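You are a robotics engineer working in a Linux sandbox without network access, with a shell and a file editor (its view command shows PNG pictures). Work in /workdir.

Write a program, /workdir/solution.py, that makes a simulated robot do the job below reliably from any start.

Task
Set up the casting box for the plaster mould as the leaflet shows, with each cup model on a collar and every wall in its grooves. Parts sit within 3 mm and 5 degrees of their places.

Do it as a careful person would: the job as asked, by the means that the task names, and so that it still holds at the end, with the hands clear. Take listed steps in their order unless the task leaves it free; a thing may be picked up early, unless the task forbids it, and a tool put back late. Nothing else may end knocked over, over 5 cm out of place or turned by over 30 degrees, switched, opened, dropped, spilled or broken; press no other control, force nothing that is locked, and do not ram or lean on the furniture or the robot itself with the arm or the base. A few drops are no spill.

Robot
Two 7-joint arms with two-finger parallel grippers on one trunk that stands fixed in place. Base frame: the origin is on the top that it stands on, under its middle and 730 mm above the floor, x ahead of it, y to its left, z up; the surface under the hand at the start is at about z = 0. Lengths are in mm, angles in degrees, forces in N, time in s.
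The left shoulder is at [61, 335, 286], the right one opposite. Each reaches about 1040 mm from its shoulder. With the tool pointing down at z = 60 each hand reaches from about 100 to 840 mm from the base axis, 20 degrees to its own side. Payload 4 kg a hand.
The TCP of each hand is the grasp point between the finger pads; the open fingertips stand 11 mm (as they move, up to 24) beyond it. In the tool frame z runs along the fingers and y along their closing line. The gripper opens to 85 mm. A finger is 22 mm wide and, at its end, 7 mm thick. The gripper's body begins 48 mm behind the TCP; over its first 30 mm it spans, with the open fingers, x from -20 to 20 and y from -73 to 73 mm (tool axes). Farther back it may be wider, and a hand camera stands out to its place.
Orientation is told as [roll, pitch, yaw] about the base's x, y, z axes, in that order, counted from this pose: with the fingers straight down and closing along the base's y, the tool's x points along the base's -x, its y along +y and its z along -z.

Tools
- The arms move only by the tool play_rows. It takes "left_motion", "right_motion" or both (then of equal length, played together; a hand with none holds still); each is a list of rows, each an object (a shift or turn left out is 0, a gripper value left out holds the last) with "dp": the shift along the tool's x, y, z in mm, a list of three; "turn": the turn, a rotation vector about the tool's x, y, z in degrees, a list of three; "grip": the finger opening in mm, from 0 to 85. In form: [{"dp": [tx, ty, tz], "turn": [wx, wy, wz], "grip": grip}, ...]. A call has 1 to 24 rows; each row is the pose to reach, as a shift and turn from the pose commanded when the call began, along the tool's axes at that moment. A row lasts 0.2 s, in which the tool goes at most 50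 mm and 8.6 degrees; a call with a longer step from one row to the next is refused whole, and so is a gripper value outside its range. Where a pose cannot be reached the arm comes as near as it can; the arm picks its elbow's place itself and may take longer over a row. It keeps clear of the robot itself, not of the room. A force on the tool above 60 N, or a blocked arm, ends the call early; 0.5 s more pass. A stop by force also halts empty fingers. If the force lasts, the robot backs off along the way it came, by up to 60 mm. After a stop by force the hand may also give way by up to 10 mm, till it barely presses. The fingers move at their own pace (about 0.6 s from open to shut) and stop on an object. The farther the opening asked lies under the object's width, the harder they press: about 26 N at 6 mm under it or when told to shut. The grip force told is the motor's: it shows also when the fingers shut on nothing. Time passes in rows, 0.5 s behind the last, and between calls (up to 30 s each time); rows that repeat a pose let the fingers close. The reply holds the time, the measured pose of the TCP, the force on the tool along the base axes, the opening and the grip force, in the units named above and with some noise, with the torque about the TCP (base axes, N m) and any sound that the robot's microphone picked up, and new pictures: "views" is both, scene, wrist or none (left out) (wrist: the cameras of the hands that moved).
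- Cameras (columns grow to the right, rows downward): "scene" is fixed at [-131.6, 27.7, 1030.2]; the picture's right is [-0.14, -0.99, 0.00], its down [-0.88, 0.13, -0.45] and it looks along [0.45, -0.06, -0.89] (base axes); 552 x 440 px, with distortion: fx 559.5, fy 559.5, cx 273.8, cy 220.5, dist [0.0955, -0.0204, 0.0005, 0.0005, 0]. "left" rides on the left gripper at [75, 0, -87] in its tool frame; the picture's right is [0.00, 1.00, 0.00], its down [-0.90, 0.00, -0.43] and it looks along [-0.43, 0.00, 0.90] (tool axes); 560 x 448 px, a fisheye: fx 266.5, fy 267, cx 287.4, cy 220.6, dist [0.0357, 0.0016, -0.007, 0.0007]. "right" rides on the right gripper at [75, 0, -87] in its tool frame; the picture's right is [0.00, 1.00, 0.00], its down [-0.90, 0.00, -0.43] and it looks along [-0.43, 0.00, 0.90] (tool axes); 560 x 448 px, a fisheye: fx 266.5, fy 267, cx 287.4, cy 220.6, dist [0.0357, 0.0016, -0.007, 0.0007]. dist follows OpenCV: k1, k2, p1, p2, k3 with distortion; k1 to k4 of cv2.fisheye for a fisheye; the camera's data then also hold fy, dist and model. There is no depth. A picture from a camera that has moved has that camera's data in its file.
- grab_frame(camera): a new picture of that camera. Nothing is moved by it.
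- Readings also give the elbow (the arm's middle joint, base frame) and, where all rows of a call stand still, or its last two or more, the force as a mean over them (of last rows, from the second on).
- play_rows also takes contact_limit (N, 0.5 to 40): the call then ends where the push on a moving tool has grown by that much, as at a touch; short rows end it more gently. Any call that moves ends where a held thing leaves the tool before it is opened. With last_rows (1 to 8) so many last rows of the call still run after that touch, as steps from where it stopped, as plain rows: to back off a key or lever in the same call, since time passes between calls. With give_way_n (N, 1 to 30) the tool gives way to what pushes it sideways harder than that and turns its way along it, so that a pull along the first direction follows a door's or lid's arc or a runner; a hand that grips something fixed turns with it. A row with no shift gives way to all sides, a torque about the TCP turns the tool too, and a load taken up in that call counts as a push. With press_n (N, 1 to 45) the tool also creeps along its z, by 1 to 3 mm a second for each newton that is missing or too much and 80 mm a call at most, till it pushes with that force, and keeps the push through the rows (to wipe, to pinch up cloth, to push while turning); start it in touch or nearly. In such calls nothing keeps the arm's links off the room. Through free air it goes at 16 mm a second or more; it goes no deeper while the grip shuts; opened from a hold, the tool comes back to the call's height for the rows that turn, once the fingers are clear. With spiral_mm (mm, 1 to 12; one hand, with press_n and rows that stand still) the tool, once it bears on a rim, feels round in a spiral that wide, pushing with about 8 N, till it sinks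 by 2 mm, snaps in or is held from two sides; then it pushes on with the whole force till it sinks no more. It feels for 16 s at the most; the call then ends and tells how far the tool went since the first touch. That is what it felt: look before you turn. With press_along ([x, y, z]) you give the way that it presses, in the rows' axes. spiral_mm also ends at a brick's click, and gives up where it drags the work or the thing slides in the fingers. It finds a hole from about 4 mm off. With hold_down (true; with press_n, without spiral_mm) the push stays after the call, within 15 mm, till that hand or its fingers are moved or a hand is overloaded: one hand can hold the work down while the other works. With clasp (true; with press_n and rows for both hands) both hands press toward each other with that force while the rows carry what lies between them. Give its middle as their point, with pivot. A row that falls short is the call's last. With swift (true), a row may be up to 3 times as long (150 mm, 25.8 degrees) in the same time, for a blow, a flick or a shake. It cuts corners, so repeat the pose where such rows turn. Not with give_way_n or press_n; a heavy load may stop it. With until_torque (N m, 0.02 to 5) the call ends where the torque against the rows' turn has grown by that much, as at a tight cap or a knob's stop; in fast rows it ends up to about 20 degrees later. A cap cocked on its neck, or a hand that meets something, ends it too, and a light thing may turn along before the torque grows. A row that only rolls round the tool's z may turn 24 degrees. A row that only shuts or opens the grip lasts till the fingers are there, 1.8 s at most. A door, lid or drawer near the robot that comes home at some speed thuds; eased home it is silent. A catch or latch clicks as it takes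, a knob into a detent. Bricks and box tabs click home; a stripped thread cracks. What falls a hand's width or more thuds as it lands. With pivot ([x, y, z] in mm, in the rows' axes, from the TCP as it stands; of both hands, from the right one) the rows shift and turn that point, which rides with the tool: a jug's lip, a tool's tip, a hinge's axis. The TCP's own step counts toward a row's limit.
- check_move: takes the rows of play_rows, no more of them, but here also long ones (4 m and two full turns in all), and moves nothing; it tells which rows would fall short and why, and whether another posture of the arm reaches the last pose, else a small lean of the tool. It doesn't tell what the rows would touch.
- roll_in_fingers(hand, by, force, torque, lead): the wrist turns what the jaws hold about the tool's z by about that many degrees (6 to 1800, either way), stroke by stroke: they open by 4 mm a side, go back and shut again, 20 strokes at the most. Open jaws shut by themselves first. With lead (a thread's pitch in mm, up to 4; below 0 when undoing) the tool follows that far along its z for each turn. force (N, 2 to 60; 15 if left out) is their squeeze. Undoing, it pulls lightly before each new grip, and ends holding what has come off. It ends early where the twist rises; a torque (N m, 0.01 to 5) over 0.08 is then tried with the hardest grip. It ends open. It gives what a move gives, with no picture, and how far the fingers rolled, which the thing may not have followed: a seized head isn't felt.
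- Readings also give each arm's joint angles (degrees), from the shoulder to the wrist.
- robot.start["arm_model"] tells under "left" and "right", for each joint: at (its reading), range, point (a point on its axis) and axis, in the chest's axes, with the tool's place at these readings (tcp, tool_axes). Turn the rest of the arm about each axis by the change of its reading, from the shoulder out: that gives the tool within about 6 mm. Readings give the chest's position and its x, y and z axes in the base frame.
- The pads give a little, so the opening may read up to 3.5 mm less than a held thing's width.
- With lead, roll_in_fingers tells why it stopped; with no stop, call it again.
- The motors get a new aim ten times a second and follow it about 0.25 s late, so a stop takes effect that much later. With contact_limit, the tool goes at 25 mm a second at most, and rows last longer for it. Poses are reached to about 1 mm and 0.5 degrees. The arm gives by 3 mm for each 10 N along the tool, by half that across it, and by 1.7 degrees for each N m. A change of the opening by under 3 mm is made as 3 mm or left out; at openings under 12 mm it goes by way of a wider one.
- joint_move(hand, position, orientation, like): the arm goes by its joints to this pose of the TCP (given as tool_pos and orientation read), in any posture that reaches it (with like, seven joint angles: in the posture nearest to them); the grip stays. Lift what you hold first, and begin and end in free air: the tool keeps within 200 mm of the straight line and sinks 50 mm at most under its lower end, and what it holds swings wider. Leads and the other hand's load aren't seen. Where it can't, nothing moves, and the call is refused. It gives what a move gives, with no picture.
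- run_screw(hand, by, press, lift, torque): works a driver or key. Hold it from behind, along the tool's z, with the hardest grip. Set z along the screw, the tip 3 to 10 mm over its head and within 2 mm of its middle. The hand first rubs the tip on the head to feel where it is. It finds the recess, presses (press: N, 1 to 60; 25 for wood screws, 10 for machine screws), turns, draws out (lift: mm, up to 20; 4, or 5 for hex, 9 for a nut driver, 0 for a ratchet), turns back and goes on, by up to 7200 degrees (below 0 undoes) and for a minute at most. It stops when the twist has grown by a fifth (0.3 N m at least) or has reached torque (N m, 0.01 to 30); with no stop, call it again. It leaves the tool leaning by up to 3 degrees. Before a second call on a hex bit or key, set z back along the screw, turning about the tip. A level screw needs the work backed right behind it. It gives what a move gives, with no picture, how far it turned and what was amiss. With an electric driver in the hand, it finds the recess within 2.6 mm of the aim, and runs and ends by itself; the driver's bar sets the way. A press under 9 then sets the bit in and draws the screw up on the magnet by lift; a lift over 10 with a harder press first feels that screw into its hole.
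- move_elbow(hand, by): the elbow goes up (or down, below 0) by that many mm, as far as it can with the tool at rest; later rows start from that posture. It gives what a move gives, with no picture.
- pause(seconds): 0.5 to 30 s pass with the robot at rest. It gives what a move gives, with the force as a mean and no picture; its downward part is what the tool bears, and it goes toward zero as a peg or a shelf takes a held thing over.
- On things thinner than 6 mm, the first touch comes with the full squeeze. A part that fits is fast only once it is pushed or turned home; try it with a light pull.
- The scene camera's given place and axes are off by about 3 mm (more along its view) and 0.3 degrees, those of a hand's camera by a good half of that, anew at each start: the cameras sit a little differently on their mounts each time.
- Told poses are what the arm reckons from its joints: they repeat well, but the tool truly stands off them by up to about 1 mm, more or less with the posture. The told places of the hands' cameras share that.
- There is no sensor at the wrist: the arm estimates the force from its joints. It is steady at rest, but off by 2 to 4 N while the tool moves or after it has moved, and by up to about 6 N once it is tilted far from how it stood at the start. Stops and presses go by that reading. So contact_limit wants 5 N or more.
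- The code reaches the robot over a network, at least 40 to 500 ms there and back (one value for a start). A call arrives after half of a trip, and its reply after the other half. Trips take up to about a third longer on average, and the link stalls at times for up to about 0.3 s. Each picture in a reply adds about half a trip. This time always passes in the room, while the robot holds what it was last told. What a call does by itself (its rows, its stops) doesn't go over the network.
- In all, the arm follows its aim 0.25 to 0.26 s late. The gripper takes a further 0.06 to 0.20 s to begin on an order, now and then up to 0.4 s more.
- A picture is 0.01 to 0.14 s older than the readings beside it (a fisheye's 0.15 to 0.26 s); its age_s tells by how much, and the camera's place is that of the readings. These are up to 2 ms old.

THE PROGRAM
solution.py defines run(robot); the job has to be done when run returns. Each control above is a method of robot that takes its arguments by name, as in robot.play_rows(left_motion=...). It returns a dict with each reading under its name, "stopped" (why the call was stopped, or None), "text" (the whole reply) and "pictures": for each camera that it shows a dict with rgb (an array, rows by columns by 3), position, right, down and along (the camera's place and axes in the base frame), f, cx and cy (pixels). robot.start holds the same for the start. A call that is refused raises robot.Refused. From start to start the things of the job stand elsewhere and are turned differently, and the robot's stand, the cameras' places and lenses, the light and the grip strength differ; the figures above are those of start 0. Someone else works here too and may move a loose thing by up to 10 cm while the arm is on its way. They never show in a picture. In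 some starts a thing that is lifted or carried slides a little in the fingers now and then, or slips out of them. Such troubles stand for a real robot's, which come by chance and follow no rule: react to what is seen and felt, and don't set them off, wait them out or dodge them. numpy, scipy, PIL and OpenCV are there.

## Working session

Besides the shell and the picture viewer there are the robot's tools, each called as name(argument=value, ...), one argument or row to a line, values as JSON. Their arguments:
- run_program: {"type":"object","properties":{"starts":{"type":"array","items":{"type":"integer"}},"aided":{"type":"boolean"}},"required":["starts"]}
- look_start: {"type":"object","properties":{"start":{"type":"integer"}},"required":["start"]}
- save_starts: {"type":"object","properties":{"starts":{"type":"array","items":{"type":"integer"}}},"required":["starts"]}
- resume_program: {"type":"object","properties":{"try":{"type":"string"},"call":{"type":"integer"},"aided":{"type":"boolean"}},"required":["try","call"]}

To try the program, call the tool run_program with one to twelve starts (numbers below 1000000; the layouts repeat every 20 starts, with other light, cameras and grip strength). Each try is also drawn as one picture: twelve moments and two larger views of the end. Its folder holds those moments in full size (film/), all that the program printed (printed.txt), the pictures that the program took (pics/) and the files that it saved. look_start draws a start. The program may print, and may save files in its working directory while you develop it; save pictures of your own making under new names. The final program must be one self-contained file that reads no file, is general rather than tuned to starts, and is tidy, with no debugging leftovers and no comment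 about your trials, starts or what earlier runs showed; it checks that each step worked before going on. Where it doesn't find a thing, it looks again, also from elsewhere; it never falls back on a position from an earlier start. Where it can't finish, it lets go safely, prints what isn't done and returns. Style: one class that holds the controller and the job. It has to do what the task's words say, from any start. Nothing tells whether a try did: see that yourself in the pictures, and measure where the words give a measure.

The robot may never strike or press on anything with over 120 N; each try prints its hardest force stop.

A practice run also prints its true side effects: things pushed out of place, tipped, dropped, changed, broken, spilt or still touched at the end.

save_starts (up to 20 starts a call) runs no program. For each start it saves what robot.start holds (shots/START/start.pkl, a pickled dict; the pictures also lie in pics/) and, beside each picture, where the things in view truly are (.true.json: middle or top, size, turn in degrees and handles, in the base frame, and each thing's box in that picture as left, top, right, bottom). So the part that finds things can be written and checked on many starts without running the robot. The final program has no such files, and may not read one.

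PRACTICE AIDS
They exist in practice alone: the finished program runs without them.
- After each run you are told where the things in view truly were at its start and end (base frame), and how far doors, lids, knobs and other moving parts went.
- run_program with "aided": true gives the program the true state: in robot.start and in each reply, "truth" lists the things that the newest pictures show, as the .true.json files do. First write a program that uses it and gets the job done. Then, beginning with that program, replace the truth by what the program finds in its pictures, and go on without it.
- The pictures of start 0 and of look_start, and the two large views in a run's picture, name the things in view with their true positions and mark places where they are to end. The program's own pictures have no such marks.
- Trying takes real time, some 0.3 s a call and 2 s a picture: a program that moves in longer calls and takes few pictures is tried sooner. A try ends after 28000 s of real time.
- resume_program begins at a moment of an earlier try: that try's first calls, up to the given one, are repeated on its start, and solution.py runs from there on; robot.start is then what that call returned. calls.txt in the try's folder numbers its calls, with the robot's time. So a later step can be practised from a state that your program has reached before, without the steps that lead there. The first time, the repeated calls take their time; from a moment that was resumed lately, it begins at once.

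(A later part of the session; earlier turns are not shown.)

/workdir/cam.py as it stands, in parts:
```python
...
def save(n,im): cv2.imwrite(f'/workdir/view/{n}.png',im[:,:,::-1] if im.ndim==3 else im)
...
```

```bash
cd /workdir && cat src/g_job.py
```

```text
# ---------------------------------------------------------------- the job

SAFE_HEIGHT = 152.0
STANDOFF = 60.0
HOVER = 18.0
STEEPEST = 75.0
UNSEEN_SLIDE = 25.0
PLAINLY_BETTER = {"long wall": 0.25, "short wall": 0.15}
DIPS = ((-3, 4, 14), (-3, -3, 14), (3, -3, 14), (3, -4, 0))
OTHER = {"left": "right", "right": "left"}
LOOKOUTS = (("left", 280, 20, 90), ("left", 320, 250, 90), ("left", 320, 380, -90), ("left", 300, 130, -90),
            ("right", 280, 40, -90), ("right", 300, -170, -90), ("right", 300, -380, -90), ("right", 300, -380, 90),
            ("right", 300, -100, 90))
MOST_SETBACKS = 8
SWIVELS = (0, 20, -20, 40, -40, 60, -60)


class CastingBoxJob:
    """Drives the two arms through the leaflet's steps. A RuntimeError stands for a step that has to be done anew."""

    def __init__(self, robot):
        self.robot = robot
        self.state = robot.start
        self.arms = {hand: make_arm(robot.start, hand) for hand in HANDS}
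        self.aims = {hand: self.tool(hand) for hand in HANDS}
        self.mounts = {hand: inverse(self.tool(hand)) @ told_camera(robot.start["pictures"][hand]) for hand in HANDS}
        self.steps = make_places()
        self.places = [place for step in self.steps for place in step]
        self.board = self.base = self.held = None
        self.parts, self.bays, self.tried, self.snags, self.parked = [], [], [], [], set()
        self.active, self.detours = HANDS[0], cycle((-45, 45, 0))

    # ------------------------------------------------------------ readings

    def tool(self, hand):
        pose = shift(*self.state[f"{hand}_tool_pos"])
        pose[:3, :3] = Rotation.from_euler("xyz", self.state[f"{hand}_orientation"], degrees=True).as_matrix()
        return pose @ TOOL_DOWN

    def opening(self, hand):
        return float(np.clip(self.state[f"{hand}_grip_width"], 0, 86))

    def angles(self, hand):
        return np.array(self.state[f"{hand}_joint angles"], float)

    def view(self, hand):
        return make_view(self.state["pictures"][hand], self.tool(hand), self.opening(hand), self.mounts[hand])

    def is_holding(self, hand, kind):
        return -3.5 < self.opening(hand) - GRASPS[kind].width < 2.0

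    # ------------------------------------------------------------ what stands in the way

    def room(self):
        frame, furniture = shift(*self.board[:2, 3]), (SHELF, *BRACKETS, *UPRIGHTS, SIDE_WALL, LEAFLET)
        return [(frame, body) for body in furniture] + [(np.eye(4), body) for body in MAST]

    def feet(self):
        return [(shift(*arm.points[0, :2]), body) for arm in self.arms.values() for body in ARM_FOOT]

    def fixtures(self):
        return self.room() + self.feet()

    def things(self, without=None):
        return [solid for part in self.parts if part is not without for solid in solids_of(part.kind, part.pose)]

    def blockers(self, without=None):
        return self.things(without) + solids_of("base", self.base)

    def body(self, hand):
        """Points on the hand and on what it holds, as low as that may droop, in the tool frame."""
        points, held = hand_shape(round(self.opening(hand))).skin, self.held
        if held and held.hand == hand:
            points = np.vstack([points, carry(held.grip @ shift(z=-held.droop), SHAPES[held.kind].skin)])
        return points

    # ------------------------------------------------------------ moves

    def play(self, hand, poses, grip=None, look=False, **options):
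        """Plays rows through poses on a line, and tells whether all were played. Only a contact limit may end them."""
        start, goal = self.aims[hand], poses[-1]
        rows = [row_of(start, pose) for pose in poses + [goal] * look]
        if grip is not None:
            rows[0]["grip"] = float(np.clip(grip, 0, 85))
        self.state = self.robot.play_rows(**{f"{hand}_motion": rows}, views="wrist" if look else "none", **options)
        if self.state["stopped"] and "contact_limit" in options:
            way, gone = (goal - start)[:3, 3], (self.tool(hand) - start)[:3, 3]
            self.aims[hand] = between(start, goal, np.clip(gone @ way / (way @ way), 0, 1))
            self.check_hold(hand)
            return False
        self.check_arrival(hand, goal)
        return True

    def has_lost(self, hand):
        return self.held is not None and self.held.hand == hand and not self.is_holding(hand, self.held.kind)

    def check_hold(self, hand):
        if self.has_lost(hand):
            kind, self.held = self.held.kind, None
            raise RuntimeError(f"the {kind} has slipped out of the fingers")

    def check_arrival(self, hand, goal):
        short = self.state["stopped"] or np.linalg.norm((self.tool(hand) - goal)[:3, 3]) > 6
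        self.aims[hand] = self.tool(hand) if short else goal
        self.check_hold(hand)
        if short:
            raise RuntimeError(f"the {hand} hand fell short: {self.state['stopped'] or 'its way is barred'}")

    def slide(self, hand, goal, pace=30.0, **options):
        """Moves the hand straight to the goal, by about so many mm a row."""
        step = step_between(self.aims[hand], goal)
        count = int(min(22, max(np.linalg.norm(step[:3]) / pace, np.linalg.norm(step[3:]) / 5.0))) + 1
        return self.play(hand, [between(self.aims[hand], goal, (row + 1) / count) for row in range(count)], **options)

    def look(self, hand):
        self.slide(hand, self.aims[hand], look=True)
        return self.view(hand)

    def glance(self, hand):
        self.state = {**self.state, "pictures": self.robot.grab_frame(camera=hand)["pictures"]}
        return self.view(hand)

    def raised(self, pose, points):
        """The pose, lifted as far as is needed for the points that ride on it to clear everything on the table."""
        return shift(z=max(0.0, SAFE_HEIGHT - carry(pose, points)[:, 2].min())) @ pose

    def rise(self, hand):
        """Lifts the hand above everything on the table, or as far as the arm keeps clear of the room."""
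        arm, start, room = self.arms[hand], self.aims[hand], self.room()
        least = link_clearances(arm, self.angles(hand), room).min(initial=6)
        for climb in np.arange((self.raised(start, self.body(hand)) - start)[2, 3], 3, -4):
            angles = reach(arm, shift(z=climb) @ start, self.angles(hand), list(range(7)))
            if angles is None or link_clearances(arm, angles, room).min() >= least:
                self.slide(hand, shift(z=climb) @ start)
                break

    def postures(self, hand, path):
        """The joint angles along a path of slides, with the least swivel that keeps the arm off the room; or None."""
        arm, room = self.arms[hand], self.room()
        for swivel in SWIVELS:
            angles = elbow_up(arm, path[0], swivel)
            if angles is None and swivel == 0:
                break
            if angles is not None and (passed := follow(arm, angles, path, room)):
                return passed
        return None

    def rehearse(self, hand, path, opening):
        """Makes sure that the robot would not keep the hand from sliding along a path."""
        rows = [{**row_of(self.aims[hand], pose), "grip": opening} for pose in path]
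        if "fall short" in self.robot.check_move(**{f"{hand}_motion": rows})["text"]:
            raise RuntimeError(f"the way of the {hand} hand is barred")

    def swing(self, hand, pose, angles):
        orientation = Rotation.from_matrix((pose @ TOOL_DOWN)[:3, :3]).as_euler("xyz", degrees=True)
        self.state = self.robot.joint_move(hand=hand, position=pose[:3, 3].tolist(), orientation=orientation.tolist(),
                                           like=angles.tolist())

    def travel(self, hand, goal, onward=()):
        """Takes the hand by its joints to a pose above everything on the table, from which it can slide onward.

        An arm that meets something goes back, and keeps away from that posture from then on.
        """
        self.rise(hand)
        arm, body, idle = self.arms[hand], self.body(hand)[::3], [(self.tool(OTHER[hand]), IDLE_HAND)]
        room, fixtures = self.room() + idle, self.fixtures() + idle

        def margins(angles):
            points = carry(forward(arm, angles)[0], body)
            return np.r_[points[:, 2].min() - (SAFE_HEIGHT - 10), 650 - np.abs(points[:, 1]).max(),
                         self.board[0, 3] + 260 - points[:, 0].max(), clearances(points, fixtures, 15) - 12,
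                         link_clearances(arm, angles, room) - 7, angles - arm.limits[:, 0] - 3,
                         arm.limits[:, 1] - angles - 3,
                         [np.abs(angles - snag)[:4].max() - 12 for other, snag in self.snags if other == hand]]

        goals = [shift(z=-sag) @ goal for sag in (0, 8, 16, 24)]
        goal = next((goal for goal in goals if self.postures(hand, [goal, *onward])), goal)
        ends = self.postures(hand, [goal, *onward])
        way = ends and route(self.angles(hand), ends[0], margins)
        if not way:
            raise RuntimeError(f"the {hand} hand finds no clear way")
        if self.held:
            way = [angles for leg in zip([self.angles(hand), *way], way) for angles in loaded_legs(arm, *leg, room)]
        self.parked.discard(hand)
        for angles, pose in zip(way, [forward(arm, angles)[0] for angles in way[:-1]] + [goal]):
            before = self.tool(hand), self.angles(hand)
            try:
                self.swing(hand, pose, angles)
            except self.robot.Refused:
                self.snags.append((hand, (before[1] + angles) / 2))
                raise
            if self.state["stopped"] and not self.has_lost(hand):
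                self.snags.append((hand, self.angles(hand)))
                self.swing(hand, *before)
            self.check_arrival(hand, pose)

    def park(self, hand):
        if hand not in self.parked:
            self.travel(hand, tool_pose(290, SIDES[hand] * 520, 190, SIDES[hand] * 100))
            self.parked.add(hand)

    def take_turn(self, hand):
        """Gets the other hand out of this one's way."""
        self.park(OTHER[hand])
        self.active = hand

    def look_from(self, hand, x, y, yaw, height=200):
        """A picture by an open hand that points down."""
        self.take_turn(hand)
        if self.opening(hand) < 80:
            self.rise(hand)
            self.slide(hand, self.aims[hand], grip=85)
        poses = [tool_pose(x, y, height, yaw + extra) for extra in (0, 25, -25)]
        self.travel(hand, next((pose for pose in poses if self.postures(hand, [pose])), poses[0]))
        return self.look(hand)

    def look_at(self, point, yaw=90):
        """A picture from above a point, by the hand that works there."""
        hand = self.active if abs(point[1]) < 150 else HANDS[int(point[1] < 0)]
        x, y = np.clip(point[:2], (270, -520), (self.board[0, 3] + 20, 520))
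        return self.look_from(hand, x, y, yaw, 180)

    # ------------------------------------------------------------ keeping track of the parts

    def set_base(self, pose):
        self.base = pose
        for part in self.parts:
            if part.seat is not None:
                part.pose = pose @ part.seat

    def track_base(self, views, hidden=()):
        """Fits the base, with all that is seated on it, to pictures, and tells whether it is there; None if hidden."""
        loose = [solid for part in self.loose(self.places) for solid in solids_of(part.kind, part.pose)]
        sights = [sight(view, loose + list(hidden)) for view in views]
        found = fit(assembly(self.parts), self.base, sights, (3, 3, 1, 0.5, 0.5, 2), (4, 4, 0, 0, 0, 2))
        DEBUG("base", step_between(self.base, found.pose), round(found.support, 2), found.count)
        if found.count < 80:
            return None
        if found.support > CONVINCING:
            self.set_base(found.pose)
        return bool(found.support > CONVINCING)

    def loose(self, places):
        """The loose parts that belong in one of the places."""
        kinds = [place.kind for place in places]
        return [part for part in self.parts if part.seat is None and part.kind in kinds]

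    def seated(self, kind):
        return [part for part in self.parts if part.seat is not None and part.kind == kind]

    def missing(self):
        """How many parts of each kind are yet to be found."""
        return Counter(place.kind for place in self.places) - Counter(part.kind for part in self.parts)

    def refit(self, part, views, search=6):
        """Fits a loose part anew near its last pose; None where the views don't show that place."""
        return identify(part.kind, stances(part.kind, part.pose, self.board), views, self.blockers(part), search)

    def forget(self, part):
        self.parts = [other for other in self.parts if other is not part]
        for place in self.places:
            place.part = None if place.part is part else place.part

    def unseat(self, part):
        self.forget(part)
        self.parts.append(Record(kind=part.kind, pose=part.pose, seat=None))

    def take_in(self, views):
        """Adds the missing parts that the views show best, and tells whether there were any.

        Once the hands have been at work, a part may also have strayed; a plain stand wins if it fits nearly as well.
        """
        def taken(kind):
            return self.blockers() + self.feet() + self.bays * ("wall" not in kind)

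        known, fits, vacant = len(self.parts), [], vacant_cells(self.board, self.things() + self.feet() + self.bays)
        for kind, count in self.missing().items():
            fits += [(found.support, kind, found) for found in discover(kind, count, views, self.board, taken(kind))]
            if self.tried and "wall" not in kind:
                fits += [(found.support - 0.05, kind, found)
                         for found in discover_stray(kind, views, self.board, taken(kind), vacant)]
        for _, kind, found in sorted(fits, key=lambda entry: -entry[0]):
            if kind in self.missing() and clearances(carry(found.pose, SHAPES[kind].core), taken(kind), 1).min() > 0:
                DEBUG("found", kind, found.pose[:3, 3], round(tilt_of(found.pose)), round(found.support, 2))
                self.parts.append(Record(kind=kind, pose=found.pose, seat=None))
                self.bays += [(found.pose, HOLDER_BAY)] * ("wall" in kind)
        return len(self.parts) > known

    def update(self, views):
        """Checks the base and the loose parts against new pictures, and searches these for what is missing."""
        near = [view for view, _, _ in sights_of("base", self.base, views, [])]
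        if near and self.track_base(near) is False:
            for found in discover("base", 1, views, self.board, [])[:1]:
                self.set_base(found.pose @ turn(z=180 * (found.pose[:3, 0] @ self.base[:3, 0] < 0)))
        for part in self.loose(self.places):
            found = self.refit(part, views)
            if found and found.support < CONVINCING:
< truncated lines 300-463 >
... [sight(view, self.blockers(), view.tool)], "wall" in self.held.kind
        if is_wall:
            held.grip = held.gripped
        guesses = product((0, 10, 20, 30, -10), ((2, 0.5, 4, 0.1, 0.5, 0.1), (3, 1, 6, 3, 5, 0.1)))
        fits = [fit(SHAPES[held.kind], held.grip @ shift(z=-slid), sights, spread, (3, 0, 6, 0, 0, 0), held.pads)
                for slid, spread in guesses]
        near = fit(SHAPES[held.kind], held.grip, sights, TIGHTLY, np.zeros(6), held.pads) if is_wall else fits[0]
        far = max(fits, key=lambda found: found.support)
        found = far if far.support > near.support + PLAINLY_BETTER.get(held.kind, 0.1) else near
        DEBUG("held", step_between(held.grip @ held.pads, found.pose @ held.pads), round(near.support, 2), round(far.support, 2))
        if found.support > CONVINCING and (found is far or not is_wall):
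            held.grip = squared(found.pose, held.gripped) if is_wall else found.pose

    def height_over(self, seat):
        return step_between(seat, self.tool(self.held.hand) @ self.held.grip)[2]

    def thread(self, mouth):
        """Dips the held wall into the mouths of its grooves, one end after the other, and tells whether that went well.

        Each of the dips tells how far out and how high the first end is, and how far the second end rises above it.
        """
        held, hand = self.held, self.held.hand
        length = np.ptp(SHAPES[held.kind].edges[:, 0])
        for end in (1, -1):
            path = [mouth @ shift(end * (length / 2 + out), 0, high) @ turn(y=end * np.degrees(rise / length)) @
                    shift(-end * length / 2) @ inverse(held.grip) for out, high, rise in DIPS]
            if (clearances(carry(path[0], self.body(hand)), self.fixtures(), 10).min() > 8 and
                    follow(self.arms[hand], self.angles(hand), path, self.room())):
                return all(self.slide(hand, pose, 3, contact_limit=8) for pose in path)
        return False

    def lower(self, seat, entry):
        """Lowers the held part along the axis of a seat, and tells whether it got there.

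        Where a chamfer pushes the hand aside, the way down goes on from there. A wall that rides on a post is hardly
        felt: it tips between the pads until it jams halfway down.
        """
        held, is_wall = self.held, "wall" in self.held.kind
        self.slide(held.hand, seat @ shift(z=entry + 12) @ inverse(held.grip), 3)
        height = entry - 5 if is_wall and self.thread(seat @ shift(z=entry)) else entry + 4
        start = seat @ shift(z=height) @ inverse(held.grip)
        self.slide(held.hand, start, 3)
        for _ in range(3):
            drops = [*np.arange(1.5, min(7.5, height), 1.5),
                     *np.linspace(min(7.5, height), height + 1.5, int(min(17, height / 2.5)) + 2)]
            self.play(held.hand, [shift(*-drop * seat[:3, 2]) @ start for drop in drops], contact_limit=8)
            DEBUG("lower", step_between(seat, self.tool(held.hand) @ held.grip), self.state["stopped"], self.state[f"{held.hand}_wrist_force"])
            if not 2.0 < self.height_over(seat) < min(height, entry) - 1.0:
                break
            start, height = shift(*(self.tool(held.hand) - start)[:3, 3]) @ start, self.height_over(seat)
        if is_wall and UNSEEN_SLIDE < self.height_over(seat) < entry - 9:
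            held.droop = self.height_over(seat)
            raise RuntimeError(f"the {held.kind} has tipped in the fingers")
        if self.height_over(seat) > 2.0 and not is_wall:
            self.track_held(self.look(held.hand))
        return self.height_over(seat) < (UNSEEN_SLIDE if is_wall else 2.5)

    def insert(self, places):
        """Sets the held part into the best of the places."""
        held = self.held
        hand = held.hand
        NOTE("carry " + held.kind)
        self.track_held(self.look(hand))
        _, place, heading = self.best_seat(hand, held.kind, held.grip, places)
        if place is None:
            raise RuntimeError(f"the {held.kind} can't be set in as it is held")

        def seat():
            return self.base @ seat_of(place) @ turn(z=heading)

        def hover():
            return seat() @ shift(z=place.entry + HOVER) @ inverse(held.grip)

        onward = self.stations(seat() @ inverse(held.grip), self.opening(hand) + 10, self.body(hand))[2::-1]
        self.travel(hand, self.raised(hover(), self.body(hand)), onward)
        self.rehearse(hand, onward, self.opening(hand))
        self.track_held(self.look(hand))
        aside = 0.0
        for steps in (0, 1, -1, 2, -2):
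            NOTE("hover " + held.kind)
            self.slide(hand, hover(), look=True)
            view = self.view(hand)
            self.track_held(view)
            hidden = solids_of(held.kind, view.tool @ held.grip)
            if not self.track_base([view], hidden):
                raise RuntimeError("the base is not where it was")
            for post in place.posts:
                self.inspect(post, [(view, self.base)], hidden)
            NOTE("lower " + held.kind)
            if self.lower(seat() @ shift(*steps * aside * held.pads[:3, 0]), place.entry):
                return self.release(place, heading)
            tipped = step_between(seat() @ held.pads, self.tool(hand) @ held.grip @ held.pads)[4]
            aside = aside or np.copysign(2.5 if "wall" in held.kind else 1.0, tipped)
            climb = place.entry + HOVER - self.height_over(seat())
            self.slide(hand, shift(*climb * seat()[:3, 2]) @ self.aims[hand], 8)
        raise RuntimeError(f"the {held.kind} doesn't go home")

    def let_go(self):
        """Opens the fingers, and draws the hand back from the part that it has set down."""
        held, hand = self.held, self.held.hand
        part, self.held = Record(kind=held.kind, pose=self.tool(hand) @ held.grip, seat=None), None
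        self.parts.append(part)
        self.slide(hand, self.aims[hand], grip=GRASPS[held.kind].width + 10)
        self.slide(hand, self.aims[hand] @ shift(z=-STANDOFF), 15)
        return part

    def release(self, place, heading):
        """Lets go of a part that has gone home, and looks whether it sits in its place."""
        NOTE("release " + place.kind)
        hand, part = self.held.hand, self.let_go()
        place.part, part.seat = part, seat_of(place) @ turn(z=heading)
        part.pose = self.base @ part.seat
        self.slide(hand, self.aims[hand], grip=85, look=True)
        view = self.view(hand)
        if not self.track_base([view]) or self.inspect(place, [(view, self.base)]) != "home":
            self.check_box()

    def put_back(self):
        """Sets the held part down on its origin, where it has to be found anew."""
        NOTE("put back")
        hand, goal = self.held.hand, self.held.origin @ inverse(self.held.grip)
        above = shift(z=35 + self.held.droop) @ goal
        if np.linalg.norm((goal - self.aims[hand])[:2, 3]) > 10 or self.aims[hand][2, 3] > above[2, 3]:
            self.travel(hand, self.raised(goal, self.body(hand)), [goal])
            self.slide(hand, above)
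        for _ in range(3):
            self.slide(hand, shift(z=-3) @ goal, 2.5, contact_limit=8)
            if self.tool(hand)[2, 3] < goal[2, 3] + 5:
                break
        self.forget(self.let_go())

    def set_down(self):
        """Lowers the held part where it is, until it bears on something, and lets go of it."""
        hand = self.held.hand
        lowest = carry(self.aims[hand], self.body(hand))[:, 2].min()
        self.slide(hand, shift(z=-lowest) @ self.aims[hand], 4, contact_limit=8)
        self.let_go()

    def regrip(self, parts):
        """Picks up one of these parts, which can't be set in from where they lie, to be put back on a clear spot."""
        kind = parts[0].kind
        for stands in stands_for(kind, self.board, self.base, self.blockers() + self.bays):
            if plan := self.plan([part for part in parts if part.kind == kind], stands):
                self.pick(plan)
                self.track_held(self.look(plan.hand))
                _, stand, heading = self.best_seat(plan.hand, kind, self.held.grip, stands)
                if stand:
                    self.held.origin = self.base @ stand.seat @ turn(z=heading)
                raise RuntimeError(f"the {kind} has to be gripped anew")
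        for part in parts:
            self.forget(part)
        raise RuntimeError(f"no {kind} is to be had")

    def inspect(self, place, looks, hidden=()):
        """What (view, pose of the base) pairs show of a place: that it is hidden, empty, or its part askew or home."""
        sights = [sight(view, self.blockers(place.part) + list(hidden), base) for view, base in looks]
        found = fit(SHAPES[place.kind], place.seat, sights, (2, 2, 1, 0.5, 0.5, 2),
                    (2, 2, 12 * (len(looks) > 1), 0, 0, 0))
        DEBUG("seat", place.kind, step_between(place.seat, found.pose), round(found.support, 2), found.count)
        if found.count < 40:
            return "hidden"
        if found.support < DOUBTFUL or not (place.part or found.support > CONVINCING and
                                            has_tint(place.kind, found.pose, sights)):
            return "empty"
        place.seen = found.pose
        return "home" if is_home(place, found.pose) else "askew"

    def look_over(self, yaw):
        """A picture of the box, and the pose of the base in it."""
        view = self.look_at(self.base[:3, 3], yaw)
        if not self.track_base([view]):
            raise RuntimeError("the base is not where it was")
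        return view, self.base

    def check_box(self):
        """Takes note of which parts are in their places, seen from two sides, or from four where one seems amiss.

        Posts that lean in a closed box are held apart by a short wall, so one of these is to be set in anew.
        """
        NOTE("check")
        looks, filled = [self.look_over(yaw) for yaw in (90, -90)], [place for place in self.places if place.part]
        amiss = [place for place in filled if self.inspect(place, looks) in ("empty", "askew")]
        if amiss:
            DEBUG("WRONG?", [place.kind for place in amiss])
            looks += [self.look_over(yaw) for yaw in (55, -55)]
        for place in self.open_places() + amiss:
            if place.part or place.kind in self.missing():
                state = self.inspect(place, looks)
                if state == "home" and not place.part:
                    place.part = Record(kind=place.kind, pose=self.base @ place.seat, seat=place.seat)
                    self.parts.append(place.part)
                elif state in ("empty", "askew") and place.part:
                    DEBUG("WRONG", place.kind, state)
                    if place.kind == "post" and self.seated("short wall") and not self.seated("tie bar"):
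                        return self.unseat(self.seated("short wall")[0])
                    self.forget(place.part)
                if state == "askew":
                    self.parts.append(Record(kind=place.kind, pose=self.base @ place.seen, seat=None))

    # ------------------------------------------------------------ the whole job

    def undone(self):
        """The kinds of the parts that are not in their places."""
        return [place.kind for place in self.places if place.part is None]

    def open_places(self):
        """The open places of the first step that isn't done."""
        return next(filter(None, ([place for place in step if place.part is None] for step in self.steps)), [])

    def next_places(self):
        """The places to choose from. Posts go in from the side where the board bears the base."""
        places = self.open_places()
        if places[0].kind == "post":
            return [min(places, key=lambda place: board_edge(self.board, (self.base @ place.seat)[:2, 3])[0])]
        return places

    def next_parts(self, places):
        """The parts to choose from. One that lies on the base is in the way of the others."""
        parts, base = self.loose(places), solids_of("base", self.base @ shift(z=BASE.top))[:1]
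        if not parts:
            raise RuntimeError(f"no {places[0].kind} is to be seen")
        return [part for part in parts if clearances(carry(part.pose, SHAPES[part.kind].skin), base, 1) < 0] or parts

    def build(self):
        """Sets in the parts that are left, step by step."""
        if self.base is None:
            self.survey()
        while step := self.open_places():
            before, places = len(self.undone()), self.next_places()
            parts = self.next_parts(places)
            plan = self.plan([part for part in parts if not has_fallen(part.pose)], places)
            if plan is None:
                self.regrip(parts)
            DEBUG(plan.part.kind, plan.hand, plan.part.pose[:3, 3], plan.way.style, round(180 - tilt_of(plan.part.pose @ plan.way.tool)), "cost", round(plan.cost), self.state["time"])
            self.pick(plan)
            self.insert(places)
            if all(place.part for place in step):
                self.check_box()
            if len(self.undone()) >= before:
                raise RuntimeError("a part doesn't sit right")

    def free_hand(self):
        """Puts back what the hand holds, or else draws the empty hand back from where it works."""
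        if self.held:
            self.put_back()
        elif self.aims[self.active][2, 3] < SAFE_HEIGHT:
            self.attempt(self.slide, self.active, self.aims[self.active] @ shift(z=-30), 10)

    def recover(self):
        """Frees the hand, and looks anew at where it was."""
        NOTE("recover")
        spots = [self.held.origin[:3, 3]] if self.held else []
        spots.append(self.aims[self.active][:3, 3])
        self.free_hand()
        if self.base is not None:
            self.search(spots)
        elif self.board is None:
            for hand in HANDS:
                self.slide(hand, shift(x=-15) @ self.aims[hand] @ turn(z=15))

    def attempt(self, action, *arguments):
        try:
            action(*arguments)
            return True
        except (RuntimeError, self.robot.Refused) as error:
            print(f"Setback: {error}.")
            return False

    def run(self):
        """Builds the box, taking it up again after each setback, and ends with the hands empty and clear."""
        setbacks, done = Counter(), self.attempt(self.build)
        while not done and max(setbacks.values(), default=0) < MOST_SETBACKS:
            setbacks[len(self.undone())] += 1
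            done = self.attempt(self.recover) and self.attempt(self.build)
        if not self.attempt(self.free_hand) and self.held:
            self.attempt(self.set_down)
        for hand in HANDS * (self.board is not None):
            self.attempt(self.park, hand)
        left = ", ".join(self.undone()) or "the last check"
        print("All parts are in their places." if done else f"Not done: {left}.")


def run(robot):
    CastingBoxJob(robot).run()
```

```bash
cd /workdir && sed -n 296,466p src/g_job.py
```

```text
                self.set_base(found.pose @ turn(z=180 * (found.pose[:3, 0] @ self.base[:3, 0] < 0)))
        for part in self.loose(self.places):
            found = self.refit(part, views)
            if found and found.support < CONVINCING:
                DEBUG("gone", part.kind, part.pose[:3, 3], round(found.support, 2), found.count)
                self.forget(part)
            elif found:
                part.pose = found.pose
        while self.take_in(views):
            pass

    def survey(self):
        """Calibrates the cameras, and finds the board, the base and the parts."""
        NOTE("survey")
        self.board = find_board([self.glance(hand) for hand in HANDS])
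        views = [self.look_from(*lookout) for lookout in LOOKOUTS]
        by_camera = [[view for view in views if view.mount is self.mounts[hand]] for hand in HANDS]
        for own in by_camera:
            locate_camera(own)
        self.board = find_board(views)
        bases = discover("base", 1, views, self.board, [])
        if not bases:
            raise RuntimeError("the base is not to be seen")
        for own in by_camera:
            aim_camera(own, bases[0].pose)
        self.base = stained_end_first(bases[0].pose, views)
        self.board = fit(SHAPES["board"], self.board, [sight(view, self.blockers()) for view in views],
                         (5, 5, 0.1, 0.02, 0.02, 1), (4, 4, 0, 0, 0, 0)).pose
        DEBUG("board", self.board[:3, 3], yaw_of(self.board), "base", self.base[:3, 3], yaw_of(self.base))
        self.update(views)
        if self.missing():
            self.search([self.base[:3, 3]])

    def search(self, spots):
        """Looks at spots from two sides. While a part is missing, it looks at the box and from new lookouts, too."""
        NOTE("search")
        views = [self.look_at(spot, yaw) for spot in spots for yaw in (90, -90)]
        self.update(views)
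        if self.missing() or not self.open_places():
            self.check_box()
        aside = next(self.detours)
        for hand, x, y, yaw in sorted(LOOKOUTS, key=lambda lookout: np.linalg.norm(lookout[1:3] - spots[0][:2])):
            if self.missing():
                views.append(self.look_from(hand, x, y + aside, yaw))
                self.update(views)

    # ------------------------------------------------------------ planning

    def stations(self, pose, opening, load):
        """The poses that the hand passes on its way down to this one, empty, and up again with its load."""
        skin, standoff = hand_shape(round(opening)).skin, pose @ shift(z=-STANDOFF)
        return [self.raised(standoff, skin), standoff, pose, self.raised(pose, np.vstack([skin, load]))]

    def effort(self, hand, pose, opening, load, limit, picking):
        """What speaks against picking up or setting down a load at this pose; infinite beyond the limit."""
        skin = hand_shape(round(opening)).skin
        _, standoff, _, lifted = stations = self.stations(pose, opening, load)
        ground = [(np.eye(4), TABLE), (self.board, BOARD_AND_MARGIN)]
        if tilt_of(pose @ TOOL_DOWN) > STEEPEST or clearances(carry(pose, skin), ground, 2).min() < 1.5:
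            return np.inf
        obstacles, gaps = self.blockers() + self.bays + self.fixtures(), 14.0
        for passed in (pose, between(pose, standoff, 0.3), standoff, between(pose, lifted, 0.2),
                       between(pose, lifted, 0.5), lifted):
            gaps = np.minimum(gaps, clearances(carry(passed, skin), obstacles, 14))
            if gaps.min() < 1.5 or 1.5 * (14 - gaps).sum() > limit:
                return np.inf
        postures = self.postures(hand, stations if picking else stations[::-1])
        if not postures:
            return np.inf
        strain = max(0.4 * max(0, abs(angles[6]) - 130) + 2 * max(0, angles[3] - 134) + 0.3 * abs(angles[2]) +
                     max(0, 40 - angles[3]) for angles in postures)
        repeats = sum(hand == other and (np.abs(step_between(pose, tried)) < 20).all() for other, tried in self.tried)
        return 1.5 * (14 - gaps).sum() + strain + 15 * repeats

    def best_seat(self, hand, kind, grip, places, limit=np.inf):
        """The least effort, the place and the heading for a part that sits in the tool by this grip."""
        best, load = (np.inf, None, None), carry(grip, SHAPES[kind].skin)
        for place in places:
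            for heading in place.headings:
                if place.kind == kind and best[0] > 2:
                    pose = self.base @ seat_of(place) @ turn(z=heading) @ inverse(grip)
                    effort = self.effort(hand, pose, GRASPS[kind].width + 10, load, min(limit, best[0]), False)
                    best = (effort, place, heading) if effort < best[0] else best
        return best

    def plan(self, parts, places):
        """Chooses one of the parts for these places, the hand and the grasp; None if none will do."""
        options = [(reluctance(hand, part, way) + 10 * (hand in self.parked), part, hand, way) for part in parts
                   for way in GRASPS[part.kind].ways for hand in HANDS]
        best, seats = Record(cost=np.inf), {}
        for cost, part, hand, way in sorted(options, key=lambda option: option[0]):
            key = (part.kind, hand, way.style)
            if cost + seats.get(key, 0) < best.cost - 3:
                cost += self.effort(hand, part.pose @ way.tool, GRASPS[part.kind].width + 16,
                                    carry(way.grip, SHAPES[part.kind].skin), best.cost - cost, True)
                if cost < best.cost - 3:
                    if key not in seats:
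                        seats[key] = self.best_seat(hand, part.kind, way.grip, places)[0]
                    if cost + seats[key] < best.cost:
                        best = Record(cost=cost + seats[key], part=part, hand=hand, way=way)
        return best if best.cost < np.inf else None

    # ------------------------------------------------------------ one part

    def check_surroundings(self, view, spot):
        """Makes sure that the loose parts round a spot still stand where they did."""
        for part in self.loose(self.places):
            if np.linalg.norm(part.pose[:3, 3] - spot) < 220:
                found = self.refit(part, [view], 3)
                if found and found.count > 60 and found.support < DOUBTFUL:
                    DEBUG("other", part.kind, part.pose[:3, 3], round(found.support, 2), found.count)
                    raise RuntimeError(f"a {part.kind} is not where it was")

    def check_part(self, part, views):
        """Fits the part to the newest picture and then to all of them, and makes sure that it hasn't moved."""
        before = part.pose
        for some, search in ((views[-1:], 8), (views, 3)):
            found = self.refit(part, some, search)
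            DEBUG("part", *([step_between(part.pose, found.pose), round(found.support, 2), found.count] if found else []))
            if found and found.support > DOUBTFUL:
                part.pose = aligned(part.kind, found.pose, before)
            elif found or some is views:
                self.forget(part)
                raise RuntimeError(f"the {part.kind} is not where it was")
        step = step_between(before, part.pose)
        if np.linalg.norm(step[:3]) > 6 or np.linalg.norm(step[3:]) > 8:
            raise RuntimeError(f"the {part.kind} has moved")

    def pick(self, plan):
        """Closes in on a part, fitting it anew on the way, grips it and lifts it."""
        hand, part, grasp, width = plan.hand, plan.part, plan.way.tool, GRASPS[plan.part.kind].width
        NOTE("approach " + part.kind)
        self.take_turn(hand)
        self.tried.append((hand, part.pose @ grasp))
        above, *onward = self.stations(part.pose @ grasp, width + 16, carry(plan.way.grip, SHAPES[part.kind].skin))
        self.travel(hand, above, onward)
        self.rehearse(hand, onward, width + 16)
        views = [self.look(hand)]
        self.check_surroundings(views[0], part.pose[:3, 3])
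        self.slide(hand, part.pose @ grasp @ shift(z=-STANDOFF), grip=width + 16, look=True)
        views.append(self.view(hand))
        self.check_part(part, views)
        self.slide(hand, part.pose @ grasp @ shift(z=5 - STANDOFF), 3)
        if not self.slide(hand, part.pose @ grasp, 5, contact_limit=10, look=True):
            raise RuntimeError(f"the fingers met something at the {part.kind}")
        views.append(self.view(hand))
        self.check_part(part, views)
        if np.linalg.norm(step_between(self.tool(hand), part.pose @ grasp)[:3]) > 1.5:
            self.slide(hand, part.pose @ grasp, 3)
        grip = squared(inverse(self.tool(hand)) @ part.pose, plan.way.grip)
        NOTE("grip " + part.kind)
        self.slide(hand, self.aims[hand], grip=width - 12)
        DEBUG("grip", step_between(inverse(grasp), grip), self.opening(hand))
        if not self.is_holding(hand, part.kind):
            self.slide(hand, self.aims[hand], grip=width + 16)
            raise RuntimeError(f"the fingers missed the {part.kind}")
        self.forget(part)
        self.held = Record(kind=part.kind, hand=hand, grip=grip, gripped=grip, pads=plan.way.pads, origin=part.pose,
                           droop=0.0)
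        self.slide(hand, shift(z=25) @ self.aims[hand], 8)
        self.rise(hand)

    def track_held(self, view):
        """Fits the held part to the picture, since it may slide and tip between the pads.

        A wall shows its edge alone, so it counts as sitting as it was gripped unless this picture plainly denies that.
        """
        held, sights, is_wall = self.held, [sight(view, self.blockers(), view.tool)], "wall" in self.held.kind
        if is_wall:
            held.grip = held.gripped
        guesses = product((0, 10, 20, 30, -10), ((2, 0.5, 4, 0.1, 0.5, 0.1), (3, 1, 6, 3, 5, 0.1)))
```

```bash
cd /workdir && ls runs/054_start350/pics | grep png | tr '\n' ' '; cat pic.py sheet.py
```

```text
000_left.png 000_right.png 000_scene.png 001_left.png 002_right.png 009_left.png 011_left.png 014_left.png 016_left.png 025_right.png 027_right.png 030_right.png 033_right.png 035_right.png 040_right.png 041_right.png 043_right.png 048_right.png 052_right.png 053_right.png 060_right.png 066_right.png 067_right.png 074_right.png 077_right.png 081_right.png 082_right.png 084_right.png 089_right.png 093_right.png 094_right.png 101_right.png 105_right.png 107_right.png 111_right.png 112_right.png 114_right.png 118_right.png 122_right.png 123_right.png 129_right.png 135_right.png 136_right.png 138_right.png 143_right.png 147_right.png 148_right.png 155_right.png 159_right.png 162_right.png 165_right.png 166_right.png 168_right.png 172_right.png 176_right.png 177_right.png 183_right.png 187_right.png 188_right.png 190_right.png 194_right.png 197_right.png 198_right.png 205_right.png 208_right.png 209_right.png 211_right.png 216_right.png 219_right.png 220_right.png 226_right.png 230_right.png 231_right.png 233_right.png 237_right.png 241_right.png 244_right.png 248_right.png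 249_right.png 251_right.png 255_right.png 264_right.png 267_right.png 269_right.png 271_right.png 276_right.png 277_right.png 282_right.png 284_right.png 291_right.png 292_right.png 298_right.png 300_right.png 304_right.png 305_right.png 310_right.png 312_right.png 317_right.png 318_right.png 323_right.png 325_right.png 331_right.png 332_right.png 339_right.png 341_right.png 344_right.png 345_right.png 347_right.png 353_right.png 366_right.png 368_right.png 371_right.png 373_right.png 376_right.png 377_right.png 379_right.png 384_right.png 388_right.png 389_right.png 395_right.png 397_right.png 399_right.png 404_left.png 405_left.png 408_left.png 412_left.png 415_left.png 416_left.png 426_left.png 429_left.png 430_left.png 432_left.png 436_left.png 439_left.png 440_left.png 451_left.png 453_left.png 455_left.png 458_left.png 459_left.png 461_left.png 465_left.png 468_left.png 470_left.png 481_left.png 484_left.png 485_left.png 487_left.png 491_left.png 494_left.png 495_left.png 506_left.png 509_left.png 511_left.png 514_left.png 515_left.png 517_left.png 521_left.png 524_left.png 525_left.png 531_left.png 538_right.png 539_right.png 541_right.png 545_right.png 548_right.png 549_right.png 555_right.png 557_right.png 559_right.png # python pic.py run call [call...]  -> sheet of the wrist pictures of these calls
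from dev import *
L=pickle.load(open(glob.glob(f'runs/{sys.argv[1]}')[0]+'/log.pkl','rb')); ims=[]
for c in map(int,sys.argv[2:]):
    for h,p in L[c].get('pictures',{}).items():
        im=np.ascontiguousarray(p['rgb']).copy(); cv2.putText(im,f'{c} {L[c]["tag"]}',(90,20),0,0.6,(255,255,0),2); ims.append(im)
n=min(len(ims),3); ims+= [ims[0]*0]*(-len(ims)%n)
cv2.imwrite('view/a.png',np.vstack([np.hstack(ims[i:i+n]) for i in range(0,len(ims),n)])[...,::-1])
import pickle,cv2,numpy as np,json
S=[pickle.load(open(f'shots/{i}/start.pkl','rb')) for i in range(20)]
for cam in ['scene','left','right']:
  for h in range(2):
    ims=[]
    for i in range(h*10,h*10+10):
        im=S[i]['pictures'][cam]['rgb'][:,:,::-1].copy()
        im=cv2.resize(im,(500,400),interpolation=cv2.INTER_AREA)
        cv2.putText(im,str(i),(5,25),0,0.9,(0,255,255),2)
        ims.append(im)
    ims+= [np.zeros_like(ims[0])]*2
    cv2.imwrite(f'view/sheet_{cam}{h}.png',np.vstack([np.hstack(ims[r*4:r*4+4]) for r in range(3)]))
for i in range(20):
    s=S[i]
    print(i,s['left_tool_pos'],s['right_tool_pos'],s['left_orientation'],s['right_orientation'],s['chest position'],[ (c,p['rgb'].shape[:2],p['f'],p['model']) for c,p in s['pictures'].items()], s['pictures']['scene']['position'])
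    T={}
    for cam in ['scene','left','right']:
        for t in json.load(open(f'shots/{i}/pics/000_{cam}.true.json'))['things']:
            T[(t['name'],tuple(t['centre']))]=t
    print('   ',' | '.join(f"{k[0].split()[-1] if k[0]!='cup model' else 'cup'} {[int(x) for x in t['centre']]} {int(t['yaw'])}"+(f" T{t['tilt']}" if t['tilt'] else '')+(f" {[int(x) for x in t['size']]}" if k[0] in('cup model','casting base') else '') for k,t in sorted(T.items())))
```

```bash
cd /workdir && python - <<'E'
from PIL import Image, ImageDraw
ns=[248,249,251,255,264,267,276,277,291,292,304,305,317,318,331,332,344,345,347,353]
W,H=392,314
im=Image.new('RGB',(W*4,H*5))
for i,n in enumerate(ns):
    p=Image.open(f'runs/054_start350/pics/{n:03d}_right.png').convert('RGB').resize((W,H))
    ImageDraw.Draw(p).text((4,4),str(n),fill=(255,255,0))
    im.paste(p,((i%4)*W,(i//4)*H))
im.save('view/a.png')
E
cat off.py; grep -n "def stances" -A45 src/d_search.py; grep -n "def identify" -A25 src/d_search.py; grep -n "def aligned" -A14 src/*.py
```

```text
"""Offline rebuild of a final-build try from its pics."""
from dev import *
import json,types
def load(d,start):
    st=pickle.load(open(f'shots/{start}/start.pkl','rb'))
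    R=types.SimpleNamespace(start=st,Refused=Exception)
    J=S.CastingBoxJob(R); told={h:m.copy() for h,m in J.mounts.items()}; V={}
    for f in sorted(glob.glob(f'runs/{d}/pics/*_*.json')):
        n,h=f.split('/')[-1][:-5].split('_')
        if h=='scene': continue
        p=json.load(open(f)); p['rgb']=cv2.imread(f[:-4]+'png')[...,::-1].copy()
        v=S.make_view(p,S.told_camera(p)@S.inverse(told[h]),85,J.mounts[h]); v.rgb=p['rgb']; v.hand=h; v.n=int(n)
        if int(n): V[int(n)]=v
    order=iter(V.values())
    J.glance=lambda hand:next(order); J.look_from=lambda *a:next(order); J.search=lambda s:None
    J.survey()
    return J,V
def seat_all(J,steps):
    for step in J.steps[:steps]:
        for place in step:
            part=J.loose([place])[0]; part.seat=place.seat; part.pose=J.base@place.seat; place.part=part
103:def stances(kind, pose, board):
104-    """The ways in which a part may stand about there, each with how loosely it is to be fitted."""
105-    level, is_round = (4, 4, 0.3, 0.1, 0.1, 3), not SHAPES[kind].period
106-    if kind == "base" or "wall" in kind:
107-        return [(pose, (4, 4, 1, 1, 1, 3) if kind == "base" else (4, 4, 0.3, 1, 0.1, 3))]
108-    is_stray = pose[2, 3] > BOARD.top + 3 or tilt_of(pose) > (25 if is_round else 2)
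109-    if is_stray or not is_round:
110-        middle = shift(*SHAPES[kind].middle)
111-        flips = (0, 180) if has_fallen(pose) and kind != "collar" else (0,)
112-        yaws = (0, 90, 180, 270) if kind == "post" else (0,)
113-        return [(pose @ middle @ turn(x=flip) @ turn(z=yaw) @ inverse(middle), LOOSELY if is_stray else level)
114-                for flip, yaw in product(flips, yaws)]
115-    (x, y), radius = pose[:2, 3], np.abs(SHAPES[kind].edges[:, 0]).max()
116-    beyond, outward = board_edge(board, pose[:2, 3])
117-    found = [(shift(x, y, z), level) for z, borne in ((BOARD.top, beyond < 6), (0, beyond > radius - 8)) if borne]
118-    if -12 < beyond < radius + 6:
119-        slope = BOARD.top / (radius + np.clip(beyond, 2, radius))
120-        heading = turn(z=np.degrees(np.arctan2(outward[1], outward[0])))
121-        found.append((shift(x, y, radius * slope) @ heading @ turn(y=np.degrees(np.arcsin(slope))), (5, 5, 1, 2, 4, 1)))
122-    return found
123-
124-
125-def aligned(kind, pose, like):
126-    """The pose, for a round or fallen part turned about its axis to the heading of the other one."""
127-    return pose if SHAPES[kind].period and not has_fallen(pose) else pose @ turn(z=yaw_of(inverse(pose) @ like))
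128-
129-
130-def sights_of(kind, pose, views, blockers):
131-    """The sights of the views that have a part near their middle, the nearest first."""
132-    middle = carry(pose, SHAPES[kind].middle)
133-    near = [view for view in views if project(view, middle)[1]]
134-    near.sort(key=lambda view: np.linalg.norm(camera_of(view)[:3, 3] - middle))
135-    return [sight(view, blockers) for view in near[:4]]
136-
137-
138-def identify(kind, guesses, views, blockers, search):
139-    """The best fit from the (pose, spread) guesses; None where the views don't show that place.
140-
141-    Glare and reflections change a tint, so a wrong one doesn't count against an outline that is certain.
142-    """
143-    sights = sights_of(kind, guesses[0][0], views, blockers)
144-    if not sights:
145-        return None
146-    fits = [fit(SHAPES[kind], pose, sights, spread, np.r_[search * (np.abs(pose[2, :3]) < 0.7), 0, 0, 0])
147-            for pose, spread in guesses]
148-    best = max(fits, key=lambda found: found.support)
138:def identify(kind, guesses, views, blockers, search):
139-    """The best fit from the (pose, spread) guesses; None where the views don't show that place.
140-
141-    Glare and reflections change a tint, so a wrong one doesn't count against an outline that is certain.
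142-    """
143-    sights = sights_of(kind, guesses[0][0], views, blockers)
144-    if not sights:
145-        return None
146-    fits = [fit(SHAPES[kind], pose, sights, spread, np.r_[search * (np.abs(pose[2, :3]) < 0.7), 0, 0, 0])
147-            for pose, spread in guesses]
148-    best = max(fits, key=lambda found: found.support)
149-    best.tinted = has_tint(kind, best.pose, sights)
150-    if not best.tinted and best.support < CERTAIN:
151-        best.support = 0.0
152-    return best if best.count >= 30 else None
153-
154-
155-def free_cells(blockers):
156-    """The cells that lie clear of the (pose, solid) blockers."""
157-    free = np.ones(GRID.shape[:2], np.uint8)
158-    for pose, body in blockers:
159-        cells = (carry(pose, body.corners)[:, :2] - GRID[0, 0]) / CELL
160-        cv2.fillConvexPoly(free, cv2.convexHull(cells[:, ::-1].round().astype(np.int32)), 0)
161-    return cv2.erode(free, np.ones((3, 3), np.uint8)) > 0
162-
163-
src/d_search.py:125:def aligned(kind, pose, like):
src/d_search.py-126-    """The pose, for a round or fallen part turned about its axis to the heading of the other one."""
src/d_search.py-127-    return pose if SHAPES[kind].period and not has_fallen(pose) else pose @ turn(z=yaw_of(inverse(pose) @ like))
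src/d_search.py-128-
src/d_search.py-129-
src/d_search.py-130-def sights_of(kind, pose, views, blockers):
src/d_search.py-131-    """The sights of the views that have a part near their middle, the nearest first."""
src/d_search.py-132-    middle = carry(pose, SHAPES[kind].middle)
src/d_search.py-133-    near = [view for view in views if project(view, middle)[1]]
src/d_search.py-134-    near.sort(key=lambda view: np.linalg.norm(camera_of(view)[:3, 3] - middle))
src/d_search.py-135-    return [sight(view, blockers) for view in near[:4]]
src/d_search.py-136-
src/d_search.py-137-
src/d_search.py-138-def identify(kind, guesses, views, blockers, search):
src/d_search.py-139-    """The best fit from the (pose, spread) guesses; None where the views don't show that place.
```

View /workdir/view/a.png

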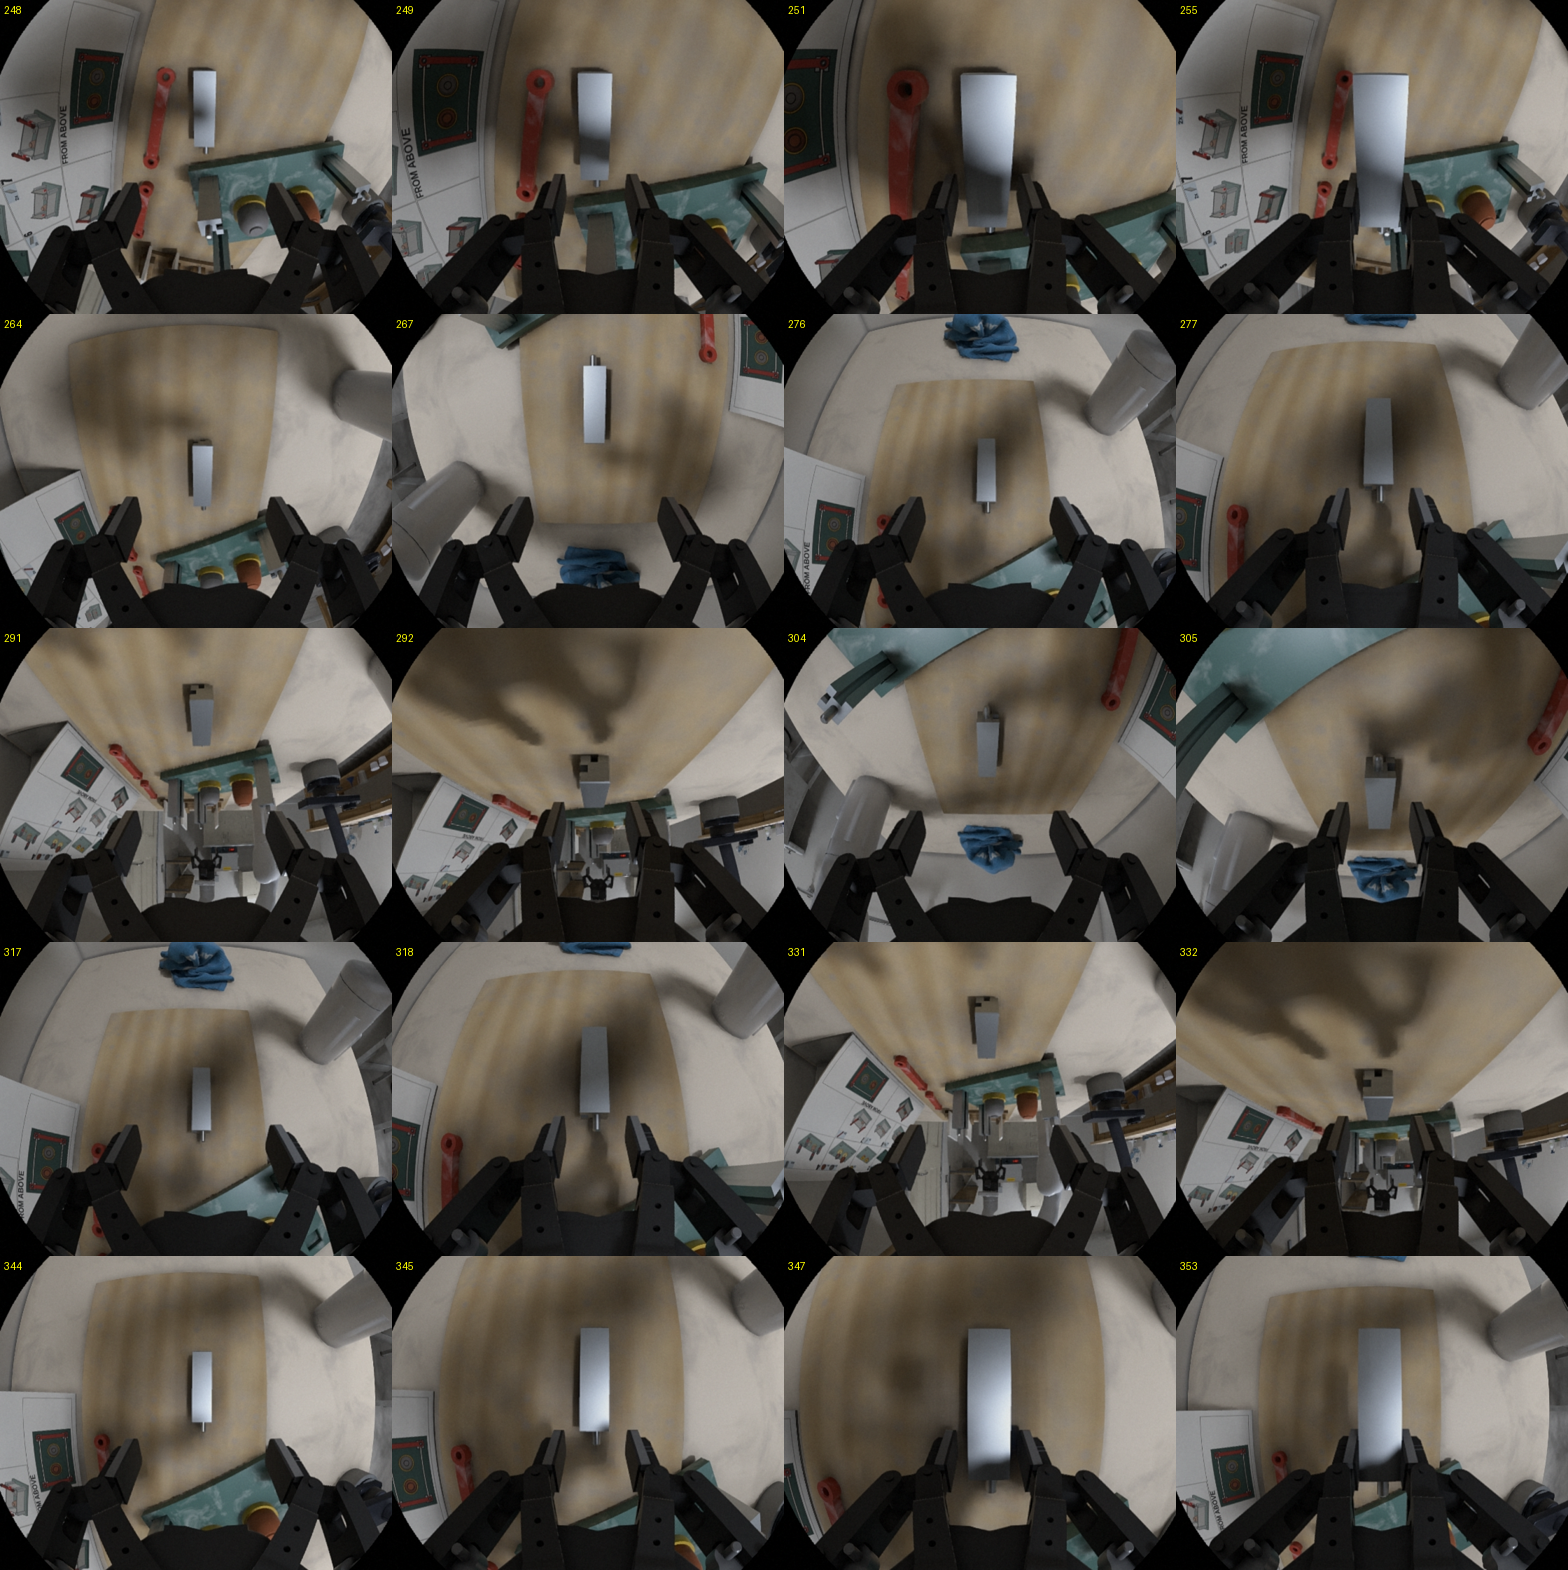

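save_starts(
  starts=[350],
)

```text
shots/350: start.pkl, pics/000_scene.true.json, pics/000_right.true.json, pics/000_left.true.json
```

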